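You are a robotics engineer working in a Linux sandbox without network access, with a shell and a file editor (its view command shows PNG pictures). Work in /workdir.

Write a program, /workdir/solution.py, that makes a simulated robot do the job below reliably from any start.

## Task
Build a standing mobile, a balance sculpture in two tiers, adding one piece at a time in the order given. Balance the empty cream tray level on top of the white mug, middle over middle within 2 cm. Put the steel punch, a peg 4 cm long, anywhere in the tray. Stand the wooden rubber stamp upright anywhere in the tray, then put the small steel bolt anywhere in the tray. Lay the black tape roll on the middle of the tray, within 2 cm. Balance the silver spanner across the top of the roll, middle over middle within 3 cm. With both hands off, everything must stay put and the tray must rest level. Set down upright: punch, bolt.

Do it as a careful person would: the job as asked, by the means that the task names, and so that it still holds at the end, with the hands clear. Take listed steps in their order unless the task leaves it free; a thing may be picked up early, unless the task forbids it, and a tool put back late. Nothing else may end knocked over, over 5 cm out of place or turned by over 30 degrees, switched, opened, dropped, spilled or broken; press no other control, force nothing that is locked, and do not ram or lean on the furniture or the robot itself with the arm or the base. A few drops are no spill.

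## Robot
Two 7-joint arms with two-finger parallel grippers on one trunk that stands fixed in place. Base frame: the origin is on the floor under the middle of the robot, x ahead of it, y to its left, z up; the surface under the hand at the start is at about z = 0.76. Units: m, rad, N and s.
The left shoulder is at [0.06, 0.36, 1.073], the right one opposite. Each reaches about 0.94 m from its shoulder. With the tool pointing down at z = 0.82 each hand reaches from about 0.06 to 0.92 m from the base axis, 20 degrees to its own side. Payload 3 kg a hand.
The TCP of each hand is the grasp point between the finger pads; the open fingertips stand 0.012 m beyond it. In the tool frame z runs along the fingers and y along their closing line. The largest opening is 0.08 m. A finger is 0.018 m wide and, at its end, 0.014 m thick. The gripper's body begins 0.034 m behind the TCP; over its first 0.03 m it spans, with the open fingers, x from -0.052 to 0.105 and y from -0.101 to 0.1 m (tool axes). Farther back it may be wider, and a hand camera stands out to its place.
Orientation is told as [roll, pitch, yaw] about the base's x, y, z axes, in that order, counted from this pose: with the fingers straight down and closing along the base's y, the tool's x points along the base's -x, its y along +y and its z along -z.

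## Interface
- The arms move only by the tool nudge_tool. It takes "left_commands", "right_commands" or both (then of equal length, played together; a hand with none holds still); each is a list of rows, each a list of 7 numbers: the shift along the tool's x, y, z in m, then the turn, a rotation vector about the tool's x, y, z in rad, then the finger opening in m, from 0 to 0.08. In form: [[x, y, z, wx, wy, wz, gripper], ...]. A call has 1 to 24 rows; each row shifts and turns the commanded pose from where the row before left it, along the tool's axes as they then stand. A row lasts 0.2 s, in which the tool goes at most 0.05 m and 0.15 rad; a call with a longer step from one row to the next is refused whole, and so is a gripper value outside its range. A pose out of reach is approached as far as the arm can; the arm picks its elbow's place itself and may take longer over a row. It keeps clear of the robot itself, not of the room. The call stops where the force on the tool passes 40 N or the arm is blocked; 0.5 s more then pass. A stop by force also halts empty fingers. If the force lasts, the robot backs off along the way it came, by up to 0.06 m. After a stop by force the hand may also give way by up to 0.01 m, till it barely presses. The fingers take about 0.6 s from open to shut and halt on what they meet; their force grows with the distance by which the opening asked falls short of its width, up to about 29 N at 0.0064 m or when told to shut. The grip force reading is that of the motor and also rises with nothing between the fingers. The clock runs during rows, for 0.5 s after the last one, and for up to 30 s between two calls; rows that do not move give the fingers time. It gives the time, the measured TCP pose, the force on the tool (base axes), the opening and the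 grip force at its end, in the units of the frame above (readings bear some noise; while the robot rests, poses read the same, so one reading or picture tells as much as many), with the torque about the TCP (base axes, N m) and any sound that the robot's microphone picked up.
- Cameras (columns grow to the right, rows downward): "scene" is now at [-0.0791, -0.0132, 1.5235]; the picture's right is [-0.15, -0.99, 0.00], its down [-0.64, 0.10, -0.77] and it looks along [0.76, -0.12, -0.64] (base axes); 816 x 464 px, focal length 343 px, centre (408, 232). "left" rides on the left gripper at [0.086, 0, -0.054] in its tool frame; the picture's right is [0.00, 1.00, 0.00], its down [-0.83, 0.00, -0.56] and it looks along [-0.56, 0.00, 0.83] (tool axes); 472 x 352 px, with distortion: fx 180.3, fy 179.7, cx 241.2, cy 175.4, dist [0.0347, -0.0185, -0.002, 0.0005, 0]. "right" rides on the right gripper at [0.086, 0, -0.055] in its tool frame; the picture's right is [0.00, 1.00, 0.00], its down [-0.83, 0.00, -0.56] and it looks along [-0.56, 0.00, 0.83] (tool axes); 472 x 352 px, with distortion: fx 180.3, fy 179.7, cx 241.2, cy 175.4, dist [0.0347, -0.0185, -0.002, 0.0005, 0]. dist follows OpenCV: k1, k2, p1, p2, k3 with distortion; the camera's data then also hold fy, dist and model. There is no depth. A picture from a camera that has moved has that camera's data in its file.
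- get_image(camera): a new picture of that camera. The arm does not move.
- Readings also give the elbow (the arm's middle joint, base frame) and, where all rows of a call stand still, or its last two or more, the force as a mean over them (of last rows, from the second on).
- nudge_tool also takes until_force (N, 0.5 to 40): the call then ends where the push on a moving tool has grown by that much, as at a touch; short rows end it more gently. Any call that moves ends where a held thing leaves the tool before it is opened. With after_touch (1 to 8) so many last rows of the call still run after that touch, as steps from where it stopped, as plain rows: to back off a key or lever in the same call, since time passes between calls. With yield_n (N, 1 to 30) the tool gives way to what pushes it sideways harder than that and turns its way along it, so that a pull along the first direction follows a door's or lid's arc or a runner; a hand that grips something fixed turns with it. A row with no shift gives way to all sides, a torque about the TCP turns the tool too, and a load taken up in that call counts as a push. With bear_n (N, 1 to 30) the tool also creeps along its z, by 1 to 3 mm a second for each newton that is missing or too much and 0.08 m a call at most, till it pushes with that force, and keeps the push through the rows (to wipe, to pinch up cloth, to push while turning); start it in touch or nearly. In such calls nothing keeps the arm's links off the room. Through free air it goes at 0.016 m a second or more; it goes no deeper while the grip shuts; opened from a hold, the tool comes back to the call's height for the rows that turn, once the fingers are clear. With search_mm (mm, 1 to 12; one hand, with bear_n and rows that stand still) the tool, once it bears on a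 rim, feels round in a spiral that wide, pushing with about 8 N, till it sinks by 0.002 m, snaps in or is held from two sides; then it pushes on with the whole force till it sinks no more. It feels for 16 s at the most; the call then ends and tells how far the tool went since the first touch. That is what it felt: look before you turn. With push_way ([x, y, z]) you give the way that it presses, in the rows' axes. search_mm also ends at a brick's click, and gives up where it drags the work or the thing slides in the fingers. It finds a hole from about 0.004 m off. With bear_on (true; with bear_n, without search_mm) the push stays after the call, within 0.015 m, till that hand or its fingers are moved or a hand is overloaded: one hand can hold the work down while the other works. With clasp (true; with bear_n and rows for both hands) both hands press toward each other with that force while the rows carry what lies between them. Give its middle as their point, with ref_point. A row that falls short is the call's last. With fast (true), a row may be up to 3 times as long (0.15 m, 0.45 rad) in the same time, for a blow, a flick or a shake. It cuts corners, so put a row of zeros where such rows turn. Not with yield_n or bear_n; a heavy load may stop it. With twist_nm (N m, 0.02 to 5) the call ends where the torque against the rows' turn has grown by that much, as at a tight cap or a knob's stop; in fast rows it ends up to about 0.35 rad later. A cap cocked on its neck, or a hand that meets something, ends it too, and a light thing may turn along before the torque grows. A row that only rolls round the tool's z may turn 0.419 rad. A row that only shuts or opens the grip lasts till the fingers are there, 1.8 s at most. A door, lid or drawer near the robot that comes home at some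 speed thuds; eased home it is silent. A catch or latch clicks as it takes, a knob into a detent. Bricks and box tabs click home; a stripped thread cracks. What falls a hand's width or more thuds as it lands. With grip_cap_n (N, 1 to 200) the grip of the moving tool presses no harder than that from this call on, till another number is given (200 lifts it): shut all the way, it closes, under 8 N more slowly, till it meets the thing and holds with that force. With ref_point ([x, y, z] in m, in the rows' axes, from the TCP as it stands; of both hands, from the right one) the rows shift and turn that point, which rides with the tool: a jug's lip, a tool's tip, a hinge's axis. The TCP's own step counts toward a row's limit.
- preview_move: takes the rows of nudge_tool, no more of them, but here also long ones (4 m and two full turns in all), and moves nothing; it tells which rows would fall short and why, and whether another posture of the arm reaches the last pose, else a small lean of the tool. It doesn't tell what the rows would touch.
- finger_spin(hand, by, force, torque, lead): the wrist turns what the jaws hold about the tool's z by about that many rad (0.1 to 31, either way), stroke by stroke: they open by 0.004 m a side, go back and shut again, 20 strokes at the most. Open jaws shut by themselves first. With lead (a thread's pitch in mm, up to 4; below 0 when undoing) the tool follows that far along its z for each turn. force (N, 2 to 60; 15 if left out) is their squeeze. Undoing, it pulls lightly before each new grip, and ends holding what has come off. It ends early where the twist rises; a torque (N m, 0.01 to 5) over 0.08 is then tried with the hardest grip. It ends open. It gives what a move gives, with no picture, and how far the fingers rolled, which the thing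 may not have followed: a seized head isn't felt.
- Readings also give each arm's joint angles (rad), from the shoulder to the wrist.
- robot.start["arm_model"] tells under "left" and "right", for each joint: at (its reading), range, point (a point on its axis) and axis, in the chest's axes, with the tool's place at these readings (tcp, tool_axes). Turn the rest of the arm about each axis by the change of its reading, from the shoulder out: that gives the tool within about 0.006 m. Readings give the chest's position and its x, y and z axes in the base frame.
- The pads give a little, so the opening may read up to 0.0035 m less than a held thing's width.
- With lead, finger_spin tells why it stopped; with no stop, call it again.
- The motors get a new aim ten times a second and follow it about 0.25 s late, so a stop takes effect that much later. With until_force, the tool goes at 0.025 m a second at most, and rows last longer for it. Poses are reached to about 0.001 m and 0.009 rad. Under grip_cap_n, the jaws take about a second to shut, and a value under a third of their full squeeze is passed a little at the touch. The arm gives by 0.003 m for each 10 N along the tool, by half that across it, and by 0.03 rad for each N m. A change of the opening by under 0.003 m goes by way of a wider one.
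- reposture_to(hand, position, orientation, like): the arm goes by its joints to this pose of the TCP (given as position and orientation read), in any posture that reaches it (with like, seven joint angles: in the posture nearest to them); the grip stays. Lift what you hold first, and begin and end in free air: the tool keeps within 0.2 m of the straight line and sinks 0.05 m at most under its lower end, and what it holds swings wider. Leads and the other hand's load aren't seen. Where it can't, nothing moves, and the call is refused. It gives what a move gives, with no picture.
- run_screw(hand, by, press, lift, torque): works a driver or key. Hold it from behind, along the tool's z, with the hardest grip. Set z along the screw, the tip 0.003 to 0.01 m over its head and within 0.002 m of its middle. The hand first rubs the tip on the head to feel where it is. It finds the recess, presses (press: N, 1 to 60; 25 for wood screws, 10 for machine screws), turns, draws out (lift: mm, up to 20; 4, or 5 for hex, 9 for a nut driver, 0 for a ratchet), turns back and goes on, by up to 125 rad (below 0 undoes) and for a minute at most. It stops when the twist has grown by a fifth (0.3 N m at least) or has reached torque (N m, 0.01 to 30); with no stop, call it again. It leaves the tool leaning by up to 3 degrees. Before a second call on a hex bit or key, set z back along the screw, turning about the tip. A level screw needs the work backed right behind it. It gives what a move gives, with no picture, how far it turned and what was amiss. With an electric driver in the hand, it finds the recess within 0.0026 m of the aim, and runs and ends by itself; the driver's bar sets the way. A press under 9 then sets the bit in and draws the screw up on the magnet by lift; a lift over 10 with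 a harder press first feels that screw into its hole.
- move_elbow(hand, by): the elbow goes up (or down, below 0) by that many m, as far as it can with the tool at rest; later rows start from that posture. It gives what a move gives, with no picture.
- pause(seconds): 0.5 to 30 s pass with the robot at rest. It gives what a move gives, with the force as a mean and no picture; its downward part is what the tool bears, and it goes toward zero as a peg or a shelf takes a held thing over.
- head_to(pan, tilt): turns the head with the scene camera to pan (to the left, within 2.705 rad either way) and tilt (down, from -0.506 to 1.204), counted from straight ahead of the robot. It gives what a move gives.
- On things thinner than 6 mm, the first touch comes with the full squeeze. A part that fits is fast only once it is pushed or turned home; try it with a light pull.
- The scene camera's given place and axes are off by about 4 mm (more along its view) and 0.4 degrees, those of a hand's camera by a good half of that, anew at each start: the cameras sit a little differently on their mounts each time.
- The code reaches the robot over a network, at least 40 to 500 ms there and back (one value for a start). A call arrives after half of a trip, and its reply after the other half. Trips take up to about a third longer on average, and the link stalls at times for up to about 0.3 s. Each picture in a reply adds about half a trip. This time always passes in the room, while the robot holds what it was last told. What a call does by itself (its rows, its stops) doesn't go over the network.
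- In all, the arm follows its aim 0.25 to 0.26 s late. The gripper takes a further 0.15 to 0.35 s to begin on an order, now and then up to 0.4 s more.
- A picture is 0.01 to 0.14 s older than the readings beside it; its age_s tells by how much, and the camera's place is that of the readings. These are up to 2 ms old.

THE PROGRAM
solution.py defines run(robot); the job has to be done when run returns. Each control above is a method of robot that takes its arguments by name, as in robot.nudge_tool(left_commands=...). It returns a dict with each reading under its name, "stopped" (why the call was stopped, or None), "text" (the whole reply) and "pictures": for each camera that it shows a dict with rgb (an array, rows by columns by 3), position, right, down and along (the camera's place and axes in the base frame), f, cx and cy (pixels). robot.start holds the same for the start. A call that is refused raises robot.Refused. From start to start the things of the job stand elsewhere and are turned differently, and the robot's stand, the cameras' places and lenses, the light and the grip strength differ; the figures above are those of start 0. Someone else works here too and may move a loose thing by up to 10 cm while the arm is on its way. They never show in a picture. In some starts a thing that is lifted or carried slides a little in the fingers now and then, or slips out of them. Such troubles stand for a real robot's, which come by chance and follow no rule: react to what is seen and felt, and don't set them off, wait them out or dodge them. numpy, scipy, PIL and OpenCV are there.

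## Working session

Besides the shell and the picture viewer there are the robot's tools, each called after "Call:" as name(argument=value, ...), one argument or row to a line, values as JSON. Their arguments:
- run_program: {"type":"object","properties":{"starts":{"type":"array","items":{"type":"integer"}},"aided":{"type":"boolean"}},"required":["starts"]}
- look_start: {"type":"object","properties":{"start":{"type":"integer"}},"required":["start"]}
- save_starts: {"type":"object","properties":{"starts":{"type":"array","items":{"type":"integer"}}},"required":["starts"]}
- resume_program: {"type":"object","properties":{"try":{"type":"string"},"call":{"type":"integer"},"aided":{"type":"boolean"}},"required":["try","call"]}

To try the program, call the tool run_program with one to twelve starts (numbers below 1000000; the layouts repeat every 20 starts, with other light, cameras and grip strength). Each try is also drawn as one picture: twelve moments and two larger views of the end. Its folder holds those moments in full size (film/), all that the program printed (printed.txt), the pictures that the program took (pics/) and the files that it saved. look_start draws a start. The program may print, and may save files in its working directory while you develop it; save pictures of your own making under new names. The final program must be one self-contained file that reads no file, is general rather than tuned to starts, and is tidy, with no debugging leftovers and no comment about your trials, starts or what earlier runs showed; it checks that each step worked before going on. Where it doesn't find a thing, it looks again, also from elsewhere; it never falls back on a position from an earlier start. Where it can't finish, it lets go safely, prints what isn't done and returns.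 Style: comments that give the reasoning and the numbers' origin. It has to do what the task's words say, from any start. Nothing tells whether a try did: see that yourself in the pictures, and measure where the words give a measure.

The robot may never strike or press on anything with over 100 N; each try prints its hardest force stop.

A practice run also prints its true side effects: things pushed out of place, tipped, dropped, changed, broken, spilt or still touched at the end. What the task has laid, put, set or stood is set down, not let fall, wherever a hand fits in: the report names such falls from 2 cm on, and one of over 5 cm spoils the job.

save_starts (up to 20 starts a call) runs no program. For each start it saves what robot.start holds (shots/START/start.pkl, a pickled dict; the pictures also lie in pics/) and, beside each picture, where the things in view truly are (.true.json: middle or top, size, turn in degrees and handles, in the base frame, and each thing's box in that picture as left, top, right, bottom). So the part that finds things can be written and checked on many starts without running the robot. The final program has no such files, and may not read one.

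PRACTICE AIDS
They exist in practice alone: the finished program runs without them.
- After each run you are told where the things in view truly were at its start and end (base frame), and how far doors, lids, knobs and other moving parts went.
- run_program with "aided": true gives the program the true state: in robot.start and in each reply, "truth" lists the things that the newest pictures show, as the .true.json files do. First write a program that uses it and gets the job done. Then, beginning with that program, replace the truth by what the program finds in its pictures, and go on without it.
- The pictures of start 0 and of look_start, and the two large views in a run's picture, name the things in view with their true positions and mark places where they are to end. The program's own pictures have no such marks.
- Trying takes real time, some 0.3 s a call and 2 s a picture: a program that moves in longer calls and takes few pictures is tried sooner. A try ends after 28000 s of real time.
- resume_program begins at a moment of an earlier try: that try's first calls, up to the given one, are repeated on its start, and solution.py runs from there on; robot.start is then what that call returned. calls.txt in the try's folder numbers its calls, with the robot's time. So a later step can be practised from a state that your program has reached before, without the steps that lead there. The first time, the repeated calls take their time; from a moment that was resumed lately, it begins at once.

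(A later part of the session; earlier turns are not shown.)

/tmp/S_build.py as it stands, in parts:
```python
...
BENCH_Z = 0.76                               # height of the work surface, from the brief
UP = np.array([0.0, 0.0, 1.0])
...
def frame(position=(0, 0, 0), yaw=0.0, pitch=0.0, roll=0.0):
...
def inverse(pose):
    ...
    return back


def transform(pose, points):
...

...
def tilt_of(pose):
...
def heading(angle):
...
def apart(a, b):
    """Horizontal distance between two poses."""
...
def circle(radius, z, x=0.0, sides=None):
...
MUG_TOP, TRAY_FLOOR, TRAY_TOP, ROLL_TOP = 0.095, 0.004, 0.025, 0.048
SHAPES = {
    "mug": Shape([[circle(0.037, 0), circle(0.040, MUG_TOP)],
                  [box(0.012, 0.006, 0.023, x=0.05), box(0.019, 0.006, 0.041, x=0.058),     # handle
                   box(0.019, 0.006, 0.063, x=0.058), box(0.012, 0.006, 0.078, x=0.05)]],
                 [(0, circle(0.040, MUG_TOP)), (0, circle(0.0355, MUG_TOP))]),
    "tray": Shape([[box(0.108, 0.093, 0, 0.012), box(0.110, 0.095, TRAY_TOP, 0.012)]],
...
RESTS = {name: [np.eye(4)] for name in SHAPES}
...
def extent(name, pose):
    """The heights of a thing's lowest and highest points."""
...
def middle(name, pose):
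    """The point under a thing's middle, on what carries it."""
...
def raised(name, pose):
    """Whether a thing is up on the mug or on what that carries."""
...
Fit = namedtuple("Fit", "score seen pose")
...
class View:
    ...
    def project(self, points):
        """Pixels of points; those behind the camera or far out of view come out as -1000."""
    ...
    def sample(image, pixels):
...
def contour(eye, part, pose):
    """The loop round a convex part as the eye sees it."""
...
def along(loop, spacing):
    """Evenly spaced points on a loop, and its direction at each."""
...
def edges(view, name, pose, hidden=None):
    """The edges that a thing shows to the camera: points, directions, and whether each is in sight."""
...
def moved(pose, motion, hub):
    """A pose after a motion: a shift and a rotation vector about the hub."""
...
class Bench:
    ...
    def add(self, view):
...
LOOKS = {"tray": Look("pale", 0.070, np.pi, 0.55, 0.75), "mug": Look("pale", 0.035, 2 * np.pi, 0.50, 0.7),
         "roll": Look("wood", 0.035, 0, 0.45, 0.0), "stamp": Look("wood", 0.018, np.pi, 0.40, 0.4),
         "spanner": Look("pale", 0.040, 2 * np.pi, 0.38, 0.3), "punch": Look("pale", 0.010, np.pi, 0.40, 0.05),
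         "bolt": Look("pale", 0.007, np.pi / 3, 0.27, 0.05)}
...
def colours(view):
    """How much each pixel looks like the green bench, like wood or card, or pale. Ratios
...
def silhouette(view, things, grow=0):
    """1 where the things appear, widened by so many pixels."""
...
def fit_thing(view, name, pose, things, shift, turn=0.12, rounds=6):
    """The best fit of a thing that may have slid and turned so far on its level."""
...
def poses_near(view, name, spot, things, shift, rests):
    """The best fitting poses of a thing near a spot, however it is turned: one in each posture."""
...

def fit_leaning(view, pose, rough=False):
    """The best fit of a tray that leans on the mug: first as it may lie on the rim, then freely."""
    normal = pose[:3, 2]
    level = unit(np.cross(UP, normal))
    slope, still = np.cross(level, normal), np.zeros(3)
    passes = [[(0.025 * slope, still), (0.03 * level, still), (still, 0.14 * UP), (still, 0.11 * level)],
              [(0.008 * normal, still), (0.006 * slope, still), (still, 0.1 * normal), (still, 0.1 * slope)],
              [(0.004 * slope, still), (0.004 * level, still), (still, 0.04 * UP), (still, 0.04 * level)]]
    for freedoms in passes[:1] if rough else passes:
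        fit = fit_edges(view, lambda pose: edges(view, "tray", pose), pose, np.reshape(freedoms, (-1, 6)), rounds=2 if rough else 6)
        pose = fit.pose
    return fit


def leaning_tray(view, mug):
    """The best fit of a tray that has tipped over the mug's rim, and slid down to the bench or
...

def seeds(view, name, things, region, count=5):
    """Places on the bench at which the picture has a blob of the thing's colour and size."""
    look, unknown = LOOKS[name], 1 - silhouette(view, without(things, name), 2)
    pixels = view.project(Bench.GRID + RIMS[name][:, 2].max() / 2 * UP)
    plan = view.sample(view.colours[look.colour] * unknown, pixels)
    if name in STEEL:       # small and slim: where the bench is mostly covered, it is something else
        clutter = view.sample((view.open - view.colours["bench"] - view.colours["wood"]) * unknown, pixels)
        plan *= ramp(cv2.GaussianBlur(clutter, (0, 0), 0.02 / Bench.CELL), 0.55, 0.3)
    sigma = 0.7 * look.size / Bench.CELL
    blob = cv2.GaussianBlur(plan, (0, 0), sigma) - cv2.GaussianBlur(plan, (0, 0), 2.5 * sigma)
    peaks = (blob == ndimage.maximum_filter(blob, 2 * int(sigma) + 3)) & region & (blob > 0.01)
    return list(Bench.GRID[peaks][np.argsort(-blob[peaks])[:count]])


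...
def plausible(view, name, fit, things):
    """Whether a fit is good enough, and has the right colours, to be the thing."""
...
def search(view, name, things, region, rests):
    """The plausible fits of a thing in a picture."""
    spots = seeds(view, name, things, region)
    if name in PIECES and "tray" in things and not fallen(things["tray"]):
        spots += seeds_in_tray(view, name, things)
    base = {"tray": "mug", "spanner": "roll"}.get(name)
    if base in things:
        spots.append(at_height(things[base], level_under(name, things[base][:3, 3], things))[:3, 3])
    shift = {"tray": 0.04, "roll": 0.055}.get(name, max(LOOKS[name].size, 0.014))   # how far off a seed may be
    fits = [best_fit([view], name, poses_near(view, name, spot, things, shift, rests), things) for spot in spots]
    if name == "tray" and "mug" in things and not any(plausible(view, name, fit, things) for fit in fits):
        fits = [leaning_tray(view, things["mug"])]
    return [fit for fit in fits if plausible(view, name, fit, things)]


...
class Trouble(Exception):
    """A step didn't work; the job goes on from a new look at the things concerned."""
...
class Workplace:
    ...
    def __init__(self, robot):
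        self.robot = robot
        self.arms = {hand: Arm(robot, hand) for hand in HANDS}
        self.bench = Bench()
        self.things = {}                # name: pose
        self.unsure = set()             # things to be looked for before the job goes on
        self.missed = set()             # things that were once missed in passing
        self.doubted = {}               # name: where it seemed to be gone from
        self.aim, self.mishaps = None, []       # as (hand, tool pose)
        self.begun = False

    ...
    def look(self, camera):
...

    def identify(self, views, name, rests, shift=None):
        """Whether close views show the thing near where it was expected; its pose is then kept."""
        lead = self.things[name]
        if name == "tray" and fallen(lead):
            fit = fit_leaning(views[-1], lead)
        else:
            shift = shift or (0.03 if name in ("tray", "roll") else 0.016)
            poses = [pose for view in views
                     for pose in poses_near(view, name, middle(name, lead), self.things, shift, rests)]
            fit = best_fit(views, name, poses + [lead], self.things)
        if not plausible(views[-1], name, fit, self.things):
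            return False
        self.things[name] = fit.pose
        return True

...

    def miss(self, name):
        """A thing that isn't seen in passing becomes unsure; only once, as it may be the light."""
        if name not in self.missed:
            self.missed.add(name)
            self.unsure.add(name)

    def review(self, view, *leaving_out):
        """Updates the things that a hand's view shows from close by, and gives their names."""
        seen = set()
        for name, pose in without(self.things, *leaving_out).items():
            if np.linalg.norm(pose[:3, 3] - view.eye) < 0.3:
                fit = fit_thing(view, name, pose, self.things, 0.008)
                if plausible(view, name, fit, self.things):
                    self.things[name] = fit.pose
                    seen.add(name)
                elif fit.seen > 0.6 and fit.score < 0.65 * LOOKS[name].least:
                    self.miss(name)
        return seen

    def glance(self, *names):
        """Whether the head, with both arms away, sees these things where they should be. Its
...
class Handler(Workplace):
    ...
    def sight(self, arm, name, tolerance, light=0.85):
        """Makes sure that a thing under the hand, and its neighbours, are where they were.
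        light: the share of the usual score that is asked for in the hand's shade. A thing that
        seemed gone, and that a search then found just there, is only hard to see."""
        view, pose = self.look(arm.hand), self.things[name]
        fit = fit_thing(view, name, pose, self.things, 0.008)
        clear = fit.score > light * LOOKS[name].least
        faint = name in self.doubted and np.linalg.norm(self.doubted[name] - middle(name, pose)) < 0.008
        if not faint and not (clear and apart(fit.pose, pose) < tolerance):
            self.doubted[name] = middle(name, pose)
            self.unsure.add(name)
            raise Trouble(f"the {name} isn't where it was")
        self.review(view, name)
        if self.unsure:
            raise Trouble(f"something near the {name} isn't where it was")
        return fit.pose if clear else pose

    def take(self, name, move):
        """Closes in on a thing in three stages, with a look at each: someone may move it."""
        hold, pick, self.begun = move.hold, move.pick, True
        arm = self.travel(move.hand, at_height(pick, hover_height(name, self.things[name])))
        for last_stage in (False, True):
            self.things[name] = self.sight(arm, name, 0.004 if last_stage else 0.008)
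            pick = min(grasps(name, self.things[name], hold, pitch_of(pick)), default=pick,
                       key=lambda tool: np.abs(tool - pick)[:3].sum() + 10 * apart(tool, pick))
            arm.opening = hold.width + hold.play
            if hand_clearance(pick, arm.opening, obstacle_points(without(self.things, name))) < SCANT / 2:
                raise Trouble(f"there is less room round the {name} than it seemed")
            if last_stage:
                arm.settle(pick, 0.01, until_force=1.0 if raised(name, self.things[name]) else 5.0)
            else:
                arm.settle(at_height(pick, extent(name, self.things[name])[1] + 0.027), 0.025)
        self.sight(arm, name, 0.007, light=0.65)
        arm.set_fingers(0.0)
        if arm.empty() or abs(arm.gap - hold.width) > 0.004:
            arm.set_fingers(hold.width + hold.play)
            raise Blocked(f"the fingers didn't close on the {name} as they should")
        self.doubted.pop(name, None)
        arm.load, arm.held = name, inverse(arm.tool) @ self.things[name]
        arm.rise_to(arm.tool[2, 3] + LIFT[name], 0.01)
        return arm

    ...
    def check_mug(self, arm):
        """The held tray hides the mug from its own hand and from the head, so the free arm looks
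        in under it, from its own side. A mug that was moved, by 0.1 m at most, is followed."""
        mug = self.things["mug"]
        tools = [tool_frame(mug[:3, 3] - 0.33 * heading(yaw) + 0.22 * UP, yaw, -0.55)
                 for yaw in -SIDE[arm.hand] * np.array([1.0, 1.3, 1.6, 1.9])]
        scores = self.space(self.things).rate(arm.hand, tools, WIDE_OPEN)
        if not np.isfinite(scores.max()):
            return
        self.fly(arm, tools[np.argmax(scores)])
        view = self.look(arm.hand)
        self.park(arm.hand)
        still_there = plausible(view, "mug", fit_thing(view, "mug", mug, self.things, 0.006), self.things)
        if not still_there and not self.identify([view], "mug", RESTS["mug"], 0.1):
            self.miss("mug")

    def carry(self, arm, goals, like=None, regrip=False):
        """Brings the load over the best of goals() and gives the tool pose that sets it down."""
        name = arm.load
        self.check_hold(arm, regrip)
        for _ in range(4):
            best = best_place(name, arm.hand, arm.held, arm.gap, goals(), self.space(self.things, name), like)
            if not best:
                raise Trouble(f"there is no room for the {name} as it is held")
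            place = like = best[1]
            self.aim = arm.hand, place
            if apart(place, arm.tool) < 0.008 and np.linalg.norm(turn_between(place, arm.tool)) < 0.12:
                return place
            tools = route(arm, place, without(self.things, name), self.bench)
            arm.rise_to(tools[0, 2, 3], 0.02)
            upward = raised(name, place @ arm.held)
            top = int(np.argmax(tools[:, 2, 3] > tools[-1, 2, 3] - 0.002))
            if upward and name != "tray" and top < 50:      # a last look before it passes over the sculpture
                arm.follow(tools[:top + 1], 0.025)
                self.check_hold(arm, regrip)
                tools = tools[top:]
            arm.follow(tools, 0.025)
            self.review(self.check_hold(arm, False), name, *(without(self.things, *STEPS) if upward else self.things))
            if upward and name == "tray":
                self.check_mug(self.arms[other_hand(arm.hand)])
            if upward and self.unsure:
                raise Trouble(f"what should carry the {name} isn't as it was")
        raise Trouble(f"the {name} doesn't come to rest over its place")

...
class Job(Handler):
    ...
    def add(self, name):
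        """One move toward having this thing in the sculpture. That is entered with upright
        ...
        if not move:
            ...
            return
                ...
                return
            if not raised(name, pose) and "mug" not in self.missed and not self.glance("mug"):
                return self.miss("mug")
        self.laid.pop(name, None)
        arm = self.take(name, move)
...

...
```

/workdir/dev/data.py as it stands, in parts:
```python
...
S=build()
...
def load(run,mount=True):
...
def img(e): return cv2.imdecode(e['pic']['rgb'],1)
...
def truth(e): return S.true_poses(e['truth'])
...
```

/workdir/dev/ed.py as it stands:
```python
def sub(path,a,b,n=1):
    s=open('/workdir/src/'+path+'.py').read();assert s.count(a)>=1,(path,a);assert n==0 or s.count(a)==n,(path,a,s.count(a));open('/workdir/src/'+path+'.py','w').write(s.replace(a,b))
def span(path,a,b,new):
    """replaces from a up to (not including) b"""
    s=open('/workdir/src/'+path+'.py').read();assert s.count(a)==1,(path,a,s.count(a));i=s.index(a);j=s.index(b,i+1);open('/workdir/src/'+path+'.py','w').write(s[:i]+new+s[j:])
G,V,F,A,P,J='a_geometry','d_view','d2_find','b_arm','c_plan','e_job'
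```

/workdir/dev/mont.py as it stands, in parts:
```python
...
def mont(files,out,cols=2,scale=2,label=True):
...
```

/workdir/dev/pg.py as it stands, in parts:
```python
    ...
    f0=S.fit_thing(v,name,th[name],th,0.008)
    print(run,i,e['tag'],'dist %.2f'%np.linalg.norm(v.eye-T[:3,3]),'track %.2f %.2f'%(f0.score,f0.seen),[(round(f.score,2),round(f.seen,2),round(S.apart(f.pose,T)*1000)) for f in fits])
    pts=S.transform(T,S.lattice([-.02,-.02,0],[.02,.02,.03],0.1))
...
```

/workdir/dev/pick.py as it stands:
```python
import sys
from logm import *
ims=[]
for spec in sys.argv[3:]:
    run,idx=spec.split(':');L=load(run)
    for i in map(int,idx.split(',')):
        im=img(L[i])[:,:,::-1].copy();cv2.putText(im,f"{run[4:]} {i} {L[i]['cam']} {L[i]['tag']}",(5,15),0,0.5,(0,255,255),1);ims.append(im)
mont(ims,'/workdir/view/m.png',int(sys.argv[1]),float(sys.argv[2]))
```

View /workdir/view/m.png

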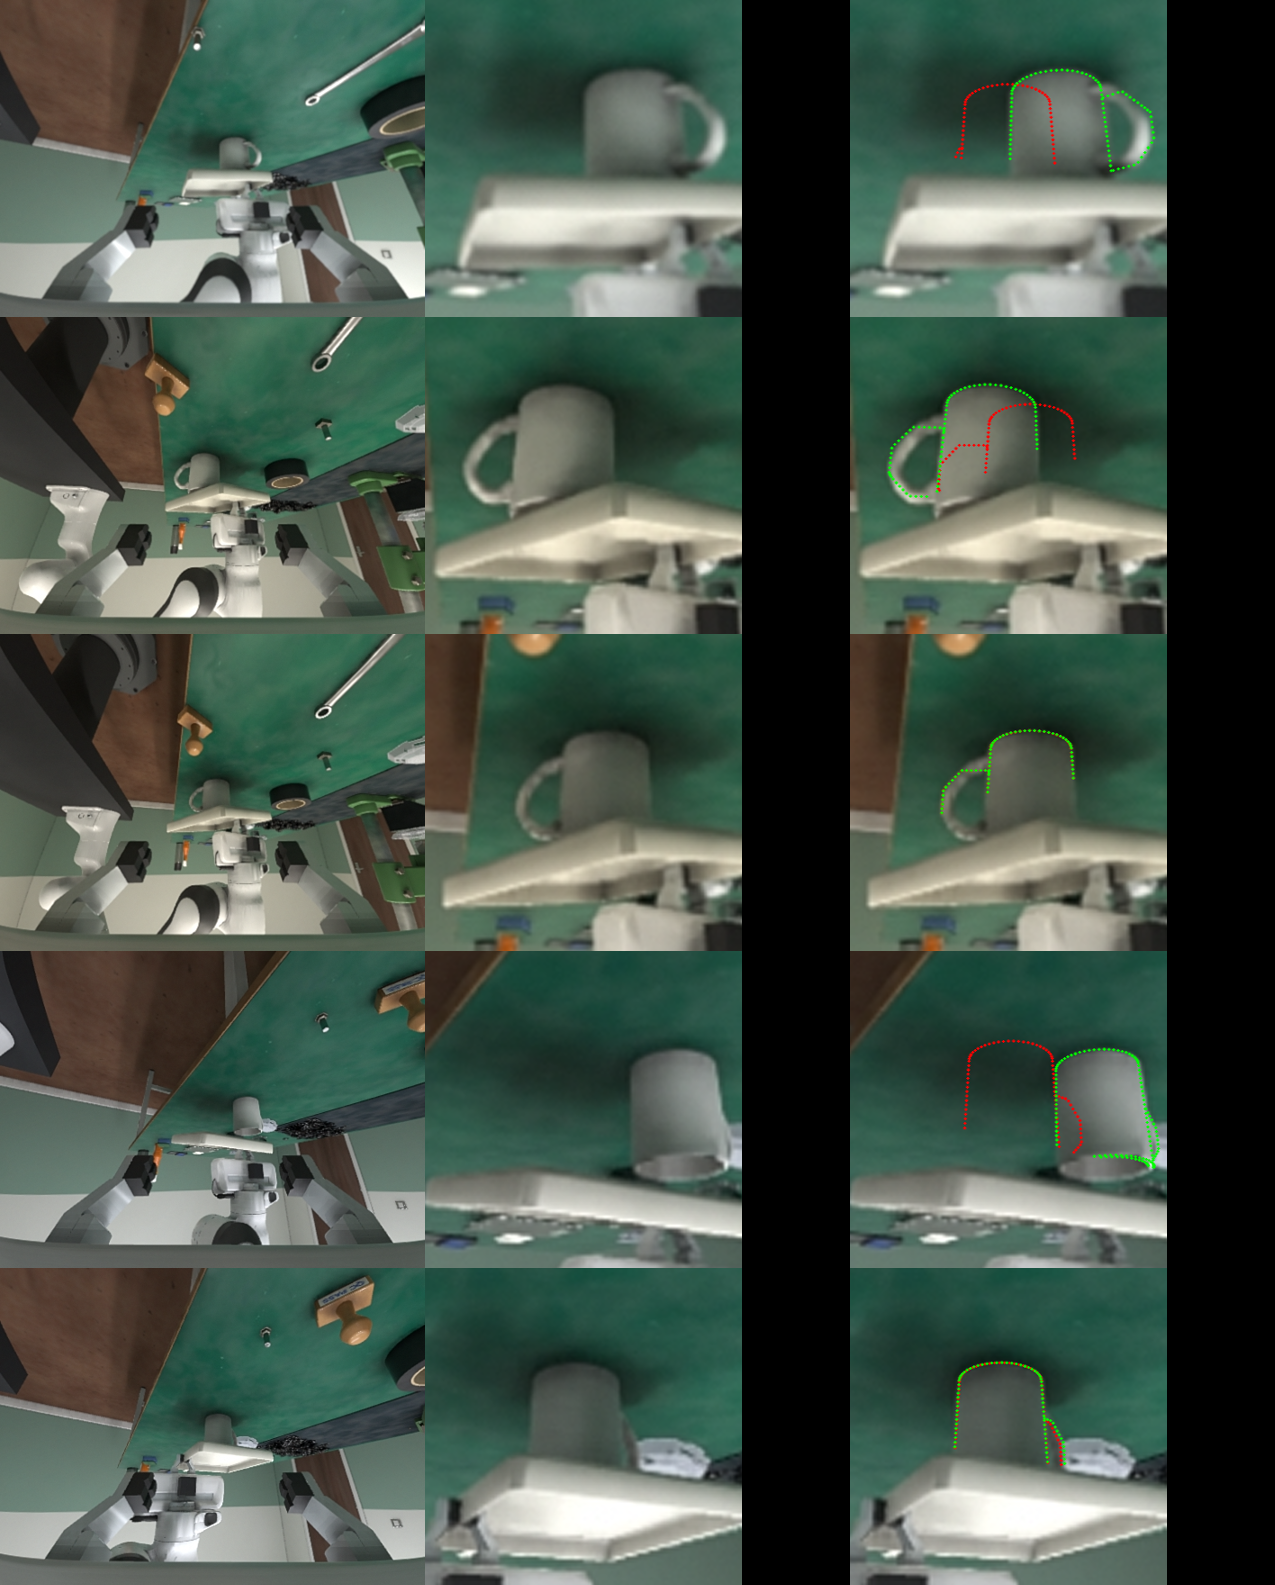

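```bash
cd /workdir/dev; export OMP_NUM_THREADS=1; python - <<'E'
from ed import *
span(J,'    def miss(','    def review(','''    def doubt(self, name, look):
        """A thing seems gone in this kind of look; tells whether it is to be searched for. If
        that was done before and it was found just there, it is only hard to see."""
        place = middle(name, self.things[name])
        if np.linalg.norm(self.doubted.get((name, look), np.inf) - place) < 0.008:
            return False
        self.doubted[name, look] = place
        self.unsure.add(name)
        return True

''')
sub(J,'''                    self.miss(name)''','''                    self.doubt(name, "in passing")''')
sub(J,'''        self.missed = set()             # things that were once missed in passing
        self.doubted = {}               # name: where it seemed to be gone from
''','''        self.doubted = {}               # (name, kind of look): where it seemed to be gone from
''')
sub(J,'''        self.doubted.pop(name, None)
''','')
span(J,'''        light: the share of the usual''','''        self.review(view, name)
        if self.unsure''','''        light: the share of the usual score that is asked for in the hand's shade."""
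        view, pose = self.look(arm.hand), self.things[name]
        fit = fit_thing(view, name, pose, self.things, 0.008)
        clear = fit.score > light * LOOKS[name].least
        if not (clear and apart(fit.pose, pose) < tolerance) and self.doubt(name, "under the hand"):
            raise Trouble(f"the {name} isn't where it was")
''')
sub(J,'''in under it, from its own side. A mug that was moved, by 0.1 m at most, is followed."""''','''in under it, from its own side. It fits to 0.53 or more there, and to 0.15 once moved."""''')
span(J,'''        still_there = plausible(''','    def carry(','''        if fit_thing(view, "mug", mug, self.things, 0.012).score < 0.35 and self.doubt("mug", "from the side"):
            # It is within 0.1 m, and the tray has to keep clear of it on the way down.
            self.things["mug"] = next(poses_near(view, "mug", mug[:3, 3], self.things, 0.1, RESTS["mug"]))

''')
sub(J,'''            if not raised(name, pose) and "mug" not in self.missed and not self.glance("mug"):
                return self.miss("mug")
''','''            if not raised(name, pose) and not self.glance("mug") and self.doubt("mug", "from the head"):
                return
''')
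sub(J,'''rests, shift=None):''','''rests):''')
sub(J,'''shift = shift or (0.03 if name in ("tray", "roll") else 0.016)''','''shift = 0.03 if name in ("tray", "roll") else 0.016''')
from data import *
L=load('014_start51');ims=[];T=L[40]['things']['tray']
for i in (37,38,39,40,41,42,43,45,46):
    e=L[i];v=view(e);th=e['things'];f=S.fit_thing(v,'tray',T,th,0.008);g=S.fit_leaning(v,T)
    print(i,e['tag'],'track %.2f %.2f'%(f.score,f.seen),np.round((f.pose-T)[:3,3]*1000),'leaning %.2f'%g.score,np.round((g.pose-T)[:3,3]*1000),np.degrees(S.tilt_of(g.pose)).round())
    im=img(e)[:,:,::-1].copy()
    for col,p in(((0,255,0),T),((0,0,255),g.pose)):
        pts,d,ins=S.edges(v,'tray',p)
        for x,y in v.project(pts[ins]): cv2.circle(im,(int(x),int(y)),1,col,-1)
    cv2.putText(im,f"{i} {e['tag']}",(5,15),0,0.5,(0,255,255),1);ims.append(im)
mont(ims,'/workdir/view/m.png',3,1.0)
E
```

```text
37 close_view:tray find track 0.66 0.73 [ 7. -1.  0.] leaning 0.76 [ 2. -1.  5.] 33.0
38 close_view:tray find track 0.64 1.00 [-1.  1.  0.] leaning 0.65 [-1.  0.  1.] 36.0
39 close_view:tray find track 0.68 0.97 [0. 0. 0.] leaning 0.73 [-2.  2. -3.] 30.0
40 sight:tray take track 0.63 0.56 [-2.  2.  0.] leaning 0.67 [ -9.  -5. -11.] 26.0
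41 sight:tray take track 0.49 0.52 [-9. -0.  0.] leaning 0.71 [ -1.  -6. -16.] 26.0
42 close_view:tray find track 0.66 0.94 [0. 0. 0.] leaning 0.74 [-1.  2. -2.] 30.0
43 sight:tray take track 0.62 0.51 [-3.  4.  0.] leaning 0.74 [ -0.  -9. -11.] 33.0
45 close_view:tray find track 0.66 0.97 [1. 1. 0.] leaning 0.86 [ 2. -0.  1.] 34.0
46 sight:tray take track 0.65 0.46 [ 6. -9.  0.] leaning 0.68 [  4.  -7. -12.] 25.0
```

View /workdir/view/m.png

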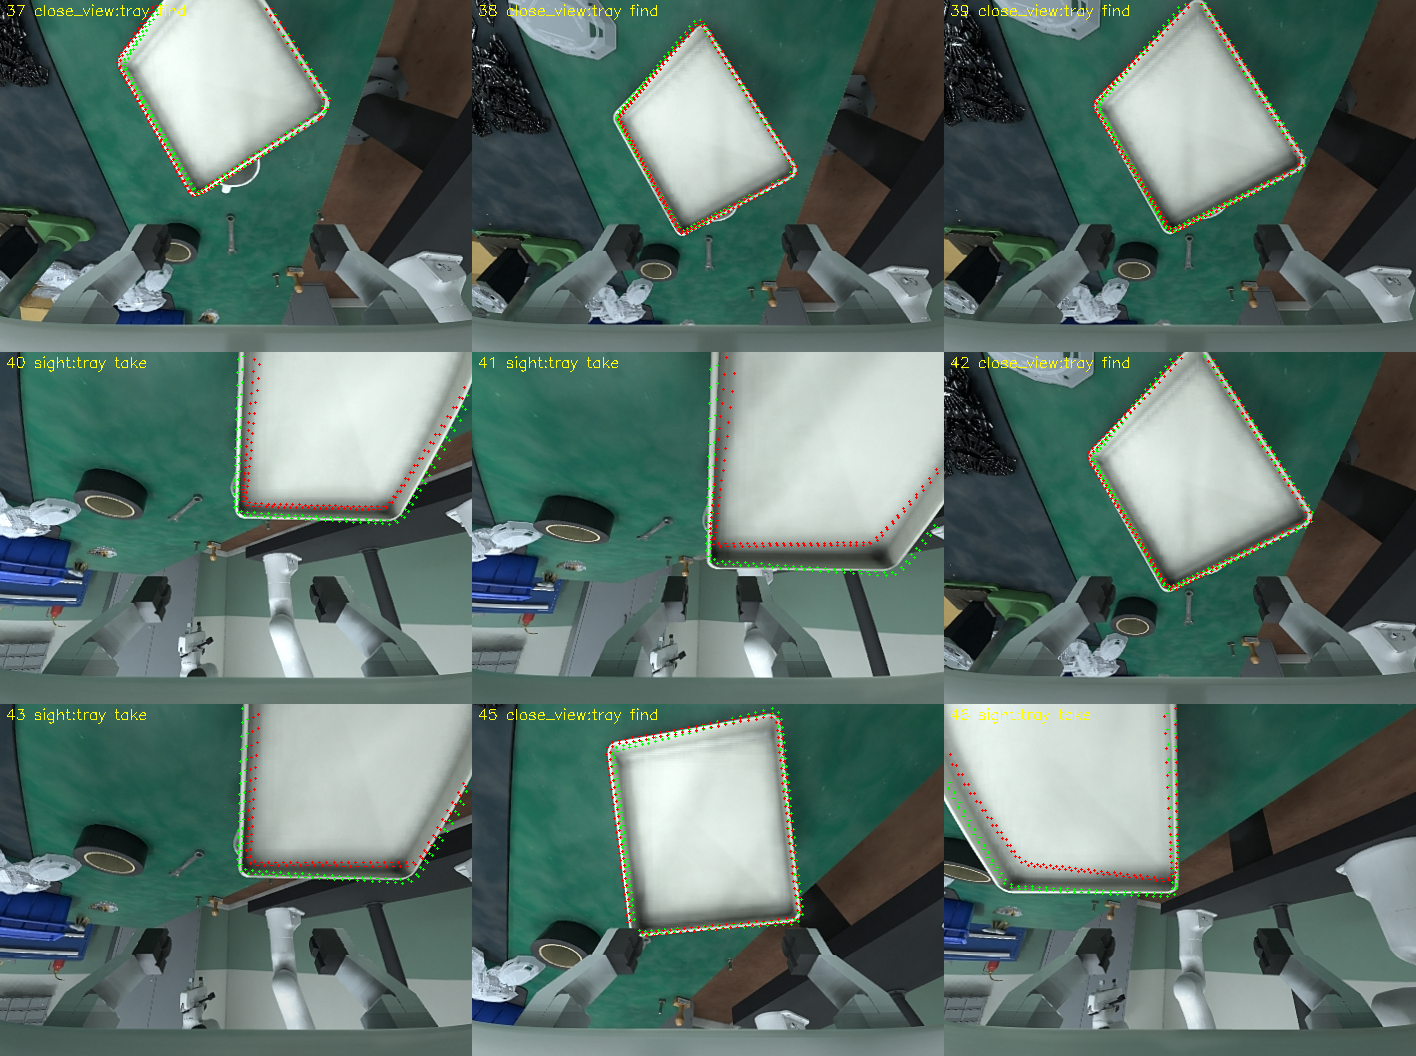

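```bash
cd /workdir/dev; export OMP_NUM_THREADS=1; python - <<'E'
from ed import *
span(F,'def fit_leaning(','def seeds(','''def fit_leaning(view, poses):
    """The best fit of a tray that leans on the mug, from the likeliest of these poses. Free to
    tilt, its edges would fit the shadows inside it as well, so only its pale outline is used."""
    pale = ndimage.binary_fill_holes(view.colours["pale"] > 0.5)
    depth = ndimage.distance_transform_edt(pale) - ndimage.distance_transform_edt(~pale)

    def outline(pose):
        points = along(contour(view.eye, SHAPES["tray"].parts[0], pose), 0.008)[0]
        return transform(inverse(pose), points[view.sample(view.open, view.project(points)) > 0.99])

    def misfit(pose, points):       # in pixels
        return ndimage.map_coordinates(depth, view.project(transform(pose, points)).T[::-1], order=1, mode="nearest")

    def refined(pose):
        for scale in (10, 3, 1):
            points = outline(pose)
            if len(points) < 30:
                return Fit(0.0, 0.0, pose)
            motion = optimize.least_squares(lambda motion: misfit(moved(pose, motion, pose[:3, 3]), points), np.zeros(6),
                                            x_scale=[0.01] * 3 + [0.1] * 3, loss="cauchy", f_scale=scale, max_nfev=20).x
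            pose = moved(pose, motion, pose[:3, 3])
        return fit_thing(view, "tray", pose, {}, 0.001, 0.005)
    likeliest = sorted(poses, key=lambda pose: -np.exp(-np.abs(misfit(pose, outline(pose))) / 10).sum())[:10]
    return max(map(refined, likeliest), key=merit)


def leaning_poses(mug):
    """Poses of a tray that has tipped over the mug's rim, and slid down to the bench or been
    caught by the handle."""
    poses = [frame(mug[:3, 3] + 0.04 * heading(yaw) + MUG_TOP * UP, yaw, tilt) @ frame((slid, 0, 0), turn)
             for yaw in TURNS for tilt in (0.5, 0.7, 0.9, 1.1) for slid in (0.0, 0.04, 0.08) for turn in TURNS[:12:3]]
    return [pose for pose in poses if extent("tray", pose)[0] > BENCH_Z - 0.015]


''')
sub(F,'''[leaning_tray(view, things["mug"])]''','''[fit_leaning(view, leaning_poses(things["mug"]))]''')
sub(J,'''fit_leaning(views[-1], lead)''','''fit_leaning(views[-1], [lead])''')
from data import *
import time
for run,idx in (('014_start51',(36,37,38,39,42,45,47,50,53,74,75,78)),('013_start11',(28,30,31,32,36,37,39,41)),('013_start4',(42,43,44)),('013_start6',(32,33,34))):
  L=load(run)
  for i in idx:
    e=L[i];v=view(e);th=e['things']
    if 'tray' not in truth(e): continue
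    T,tilt=truth(e)['tray'];t0=time.time()
    g=S.fit_leaning(v,S.leaning_poses(th['mug']))
    print(run,i,e['tag'][:20],'%.2f %.2f'%(g.score,g.seen),np.round((S.transform(g.pose,0.0125*S.UP)-T[:3,3]-0.0125*S.UP)*1000),np.degrees(S.tilt_of(g.pose)).round(),tilt,'%.1fs'%(time.time()-t0))
E
python pick.py 4 0.8 014_start56:3,4,5,6,7,8,9,10,11,12,13,14
```

```text
014_start51 36 set_down:tray add 0.50 0.67 [58. 16. 61.] 74.0 34 2.4s
014_start51 37 close_view:tray find 0.76 0.77 [ 1. -0.  4.] 33.0 34 1.7s
014_start51 38 close_view:tray find 0.75 1.00 [-1.  1.  0.] 33.0 34 1.6s
014_start51 39 close_view:tray find 0.58 1.00 [-130.  175.  -47.] 46.0 34 1.8s
014_start51 42 close_view:tray find 0.60 1.00 [-173.  219. -101.] 44.0 34 1.7s
014_start51 45 close_view:tray find 0.56 0.92 [-101.  160.  -27.] 44.0 34 2.2s
014_start51 47 close_view:tray find 0.84 0.91 [-1. -1. -0.] 33.0 34 1.7s
014_start51 50 close_view:tray find 0.67 0.98 [ 0. -0. -1.] 33.0 34 1.7s
014_start51 53 close_view:tray find 0.73 0.91 [-1.  0.  0.] 33.0 34 2.3s
014_start51 74 close_view:tray find 0.29 0.92 [-34.  83.  34.] 23.0 29 2.2s
014_start51 75 close_view:tray find 0.72 0.92 [-0.  1. -1.] 29.0 29 2.7s
014_start51 78 close_view:tray find 0.43 0.68 [ -23.  349. -127.] 34.0 29 2.9s
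013_start11 28 set_down:tray add 0.45 1.00 [-304.  406. -412.] 57.0 37 2.1s
013_start11 30 inspect:tray find 0.65 1.00 [-34. 254. -69.] 45.0 37 1.8s
013_start11 31 inspect:tray find 0.43 0.70 [ 13.  79. -29.] 49.0 37 1.7s
013_start11 32 inspect:tray find 0.76 0.97 [ 1. -0.  3.] 37.0 37 1.6s
013_start11 36 inspect:tray find 0.77 1.00 [-122.  -37.  -46.] 58.0 37 1.9s
013_start11 37 wide_view looks_arou 0.72 1.00 [1. 1. 5.] 37.0 37 1.7s
013_start11 39 head_view looks_arou 0.49 1.00 [ 481.  -29. -347.] 44.0 37 2.1s
013_start11 41 inspect:tray find 0.71 0.55 [  7.   7. -18.] 27.0 37 2.3s
013_start4 42 inspect:tray find 0.39 1.00 [ -7. 195. -20.] 54.0 33 2.7s
013_start4 43 inspect:tray find 0.40 0.91 [-44. 285. -37.] 44.0 33 2.5s
013_start4 44 sight:tray take 0.57 1.00 [-111.  137.   25.] 27.0 33 2.6s
013_start6 32 inspect:tray find 0.46 0.80 [  2. -19.  20.] 49.0 40 2.5s
013_start6 33 inspect:tray find 0.74 1.00 [-0.  0.  2.] 39.0 40 2.1s
013_start6 34 sight:tray take 0.72 1.00 [-219.   -4.   15.] 23.0 40 2.0s
```

View /workdir/view/m.png

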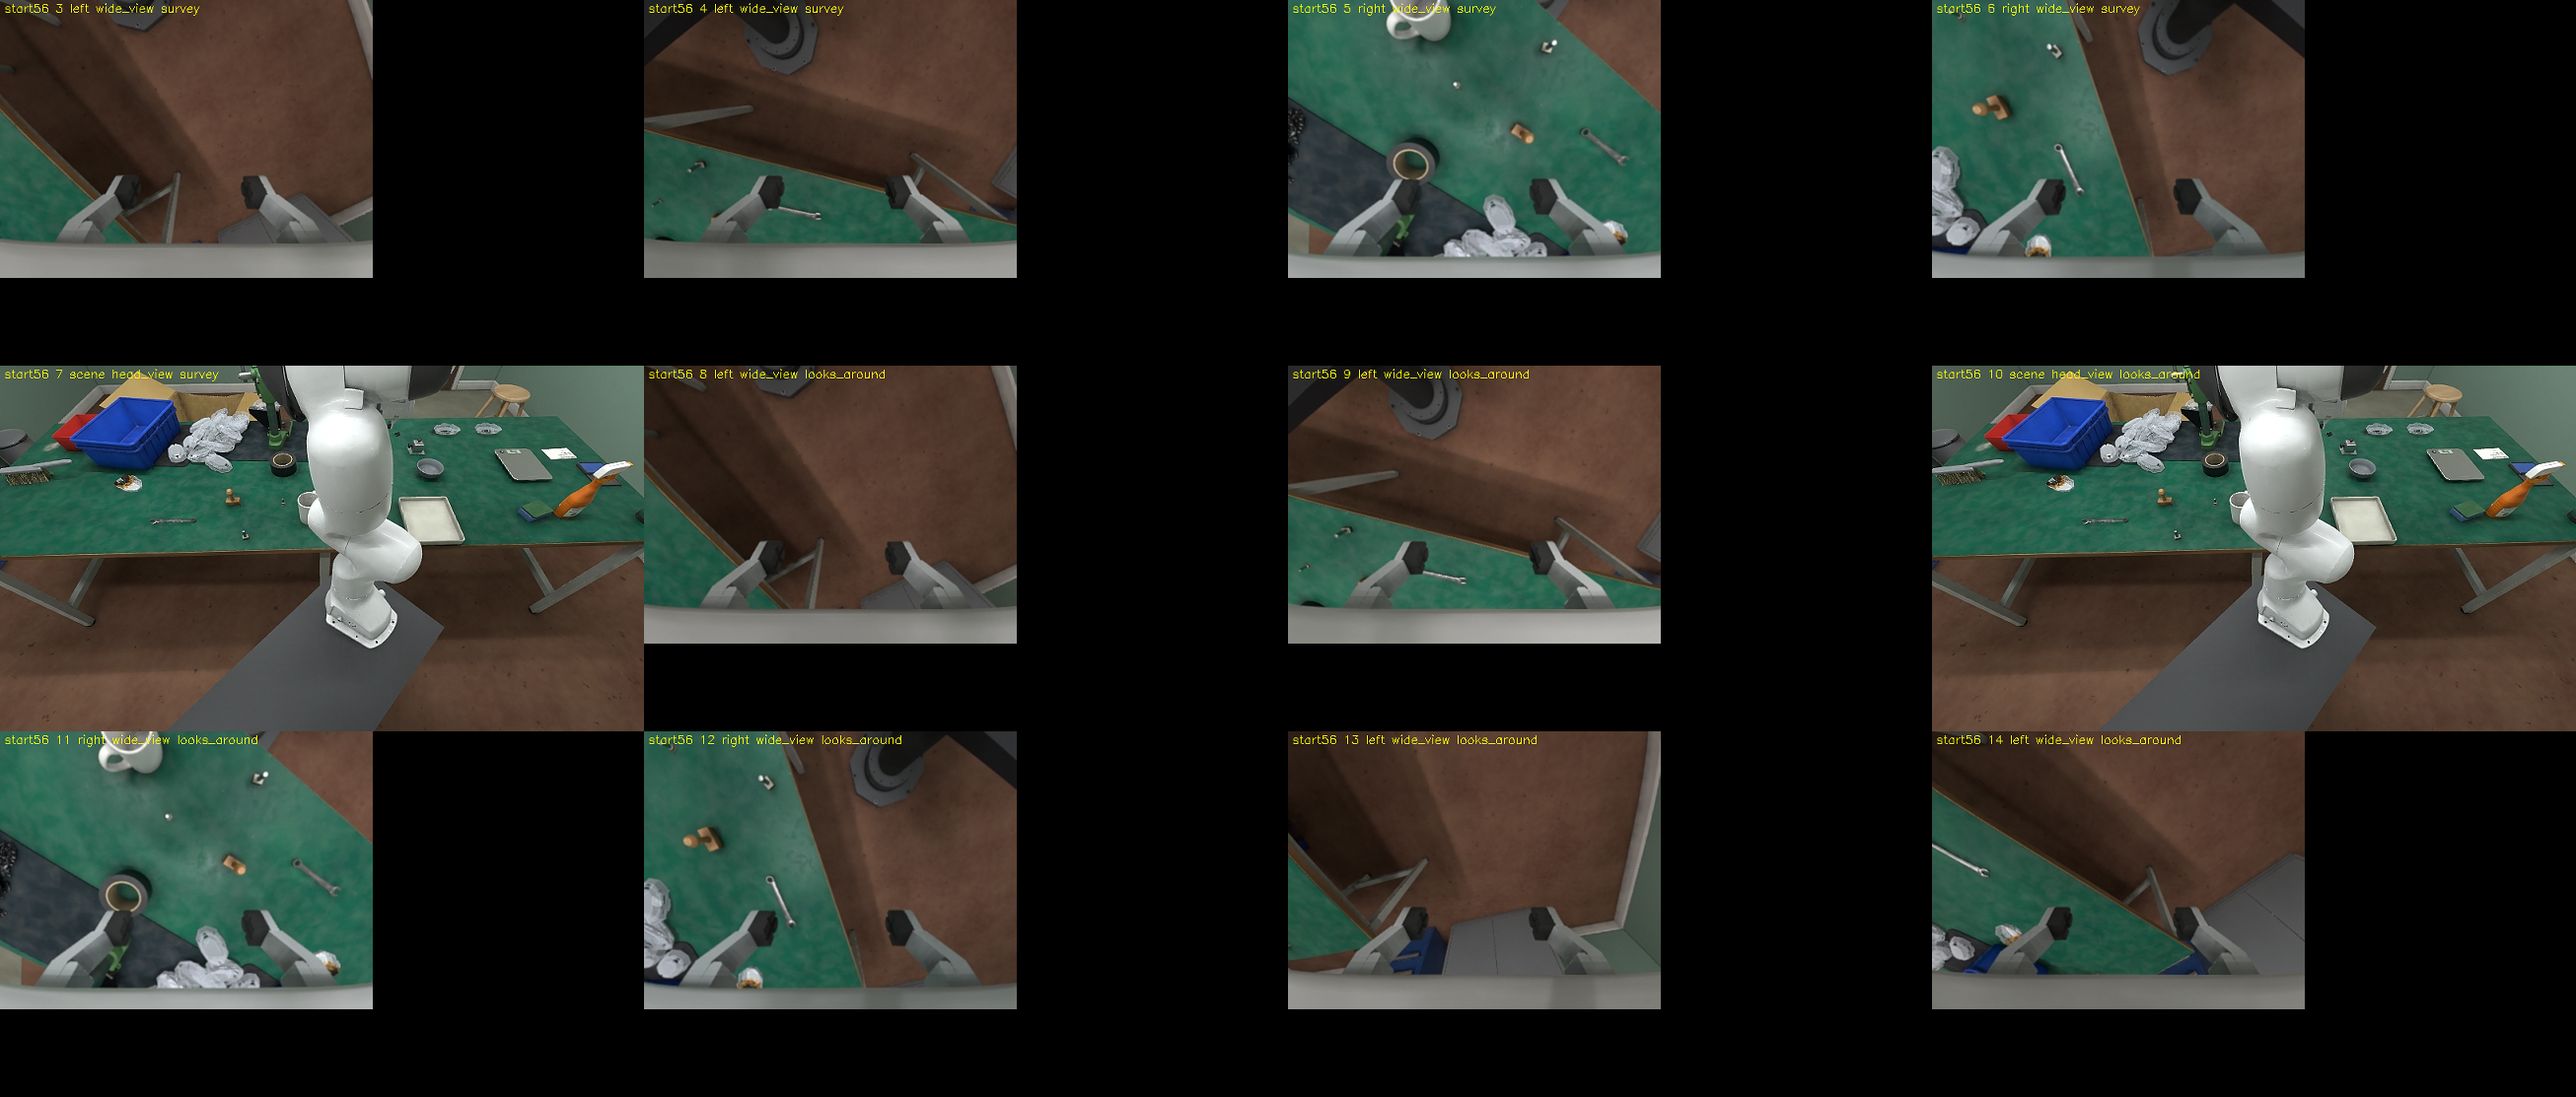

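```bash
cd /workdir/dev; export OMP_NUM_THREADS=1; python - <<'E'
from ed import *
span(F,'def fit_leaning(','def leaning_poses(','''def fit_leaning(view, poses):
    """The best fit of a tray that leans on the mug, from the likeliest of these poses. Free to
    tilt, its edges would fit the shadows inside it as well, so only its pale outline is used."""
    patches, _ = ndimage.label(ndimage.binary_opening(view.colours["pale"] > 0.5, np.ones((5, 5))))
    middles = view.project(np.array([pose[:3, 3] for pose in poses]))
    votes = np.bincount(ndimage.map_coordinates(patches, middles.T[::-1], order=0), minlength=2)
    pale = ndimage.binary_fill_holes(patches == 1 + np.argmax(votes[1:]))
    depth = ndimage.distance_transform_edt(pale) - ndimage.distance_transform_edt(~pale)

    def overlap(pose):
        body = silhouette(view, {"tray": pose}) * view.open > 0
        return np.sum(body & pale) / max(np.sum(body | pale), 1)

    def refined(pose):
        for scale in (10, 3, 1):        # pixels of misfit from which a point counts less
            points = along(contour(view.eye, SHAPES["tray"].parts[0], pose), 0.008)[0]
            points = points[view.sample(view.open, view.project(points)) > 0.99]
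            if len(points) < 30:
                return Fit(0.0, 0.0, pose)

            def misfit(motion):
                pixels = view.project(transform(moved(np.eye(4), motion, pose[:3, 3]), points))
                return ndimage.map_coordinates(depth, pixels.T[::-1], order=1, mode="nearest")
            most = np.repeat([0.03, 0.3], 3)
            best = optimize.least_squares(misfit, np.zeros(6), bounds=(-most, most), x_scale=most,
                                          loss="cauchy", f_scale=scale, max_nfev=20)
            pose = moved(pose, best.x, pose[:3, 3])
        return fit_thing(view, "tray", pose, {}, 0.001, 0.005)
    return max(map(refined, sorted(poses, key=overlap)[-10:]), key=lambda fit: overlap(fit.pose))


''')
E
cat > ln.py <<'E'
from data import *
import time
for run,idx in (('014_start51',(36,37,38,39,42,45,47,50,53,74,75,78)),('013_start11',(28,30,31,32,36,37,39,41)),('013_start4',(42,43,44)),('013_start6',(32,33,34))):
  L=load(run)
  for i in idx:
    e=L[i];v=view(e);th=e['things']
    if 'tray' not in truth(e): continue
    T,tilt=truth(e)['tray'];t0=time.time()
    g=S.fit_leaning(v,S.leaning_poses(th['mug']))
    print(run,i,e['tag'][:20],'%.2f %.2f'%(g.score,g.seen),S.plausible(v,'tray',g,th),np.round((S.transform(g.pose,0.0125*S.UP)-T[:3,3]-0.0125*S.UP)*1000),np.degrees(S.tilt_of(g.pose)).round(),tilt,'%.1fs'%(time.time()-t0))
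E
python ln.py
```

```text
014_start51 36 set_down:tray add 0.85 0.71 True [-1.  0.  1.] 34.0 34 2.8s
014_start51 37 close_view:tray find 0.77 0.78 True [0. 0. 4.] 33.0 34 3.0s
014_start51 38 close_view:tray find 0.76 1.00 True [-2.  1.  0.] 34.0 34 2.6s
014_start51 39 close_view:tray find 0.79 0.98 True [-1.  1. -0.] 33.0 34 2.5s
014_start51 42 close_view:tray find 0.80 0.95 True [-1.  1. -0.] 33.0 34 2.5s
014_start51 45 close_view:tray find 0.86 0.97 True [-0.  0.  0.] 33.0 34 2.4s
014_start51 47 close_view:tray find 0.84 0.91 True [-1. -0. -0.] 33.0 34 2.5s
014_start51 50 close_view:tray find 0.67 0.98 True [ 0. -0. -1.] 33.0 34 3.2s
014_start51 53 close_view:tray find 0.73 0.91 True [-1.  0.  0.] 33.0 34 3.0s
014_start51 74 close_view:tray find 0.82 0.88 True [-0.  0. -1.] 29.0 29 2.8s
014_start51 75 close_view:tray find 0.72 0.92 True [-0.  1. -1.] 29.0 29 3.1s
014_start51 78 close_view:tray find 0.81 0.90 True [ 0.  0. -1.] 29.0 29 3.0s
013_start11 28 set_down:tray add 0.66 1.00 True [ 1. -0.  3.] 37.0 37 2.9s
013_start11 30 inspect:tray find 0.68 1.00 True [2. 0. 2.] 36.0 37 2.7s
013_start11 31 inspect:tray find 0.24 0.49 False [-77.  27.  56.] 48.0 37 3.3s
013_start11 32 inspect:tray find 0.76 0.97 True [ 1. -0.  3.] 37.0 37 3.1s
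013_start11 36 inspect:tray find 0.75 1.00 True [ 0. -0.  3.] 37.0 37 3.3s
013_start11 37 wide_view looks_arou 0.49 0.99 False [ 10.  17. -16.] 13.0 37 4.1s
013_start11 39 head_view looks_arou 0.18 1.00 False [-10.  47.  15.] 105.0 37 4.0s
013_start11 41 inspect:tray find 0.49 0.53 False [ 1. 41. -1.] 27.0 37 3.0s
013_start4 42 inspect:tray find 0.38 0.69 False [-34.  10.  50.] 28.0 33 3.2s
013_start4 43 inspect:tray find 0.72 0.98 True [ 0. -0.  0.] 33.0 33 3.3s
013_start4 44 sight:tray take 0.85 0.52 True [-2.  1. -0.] 32.0 33 3.1s
013_start6 32 inspect:tray find 0.67 0.89 True [1. 0. 1.] 40.0 40 3.1s
013_start6 33 inspect:tray find 0.75 1.00 True [-0.  0.  2.] 39.0 40 3.0s
013_start6 34 sight:tray take 0.80 0.51 True [-6. -0. -5.] 49.0 40 2.9s
```

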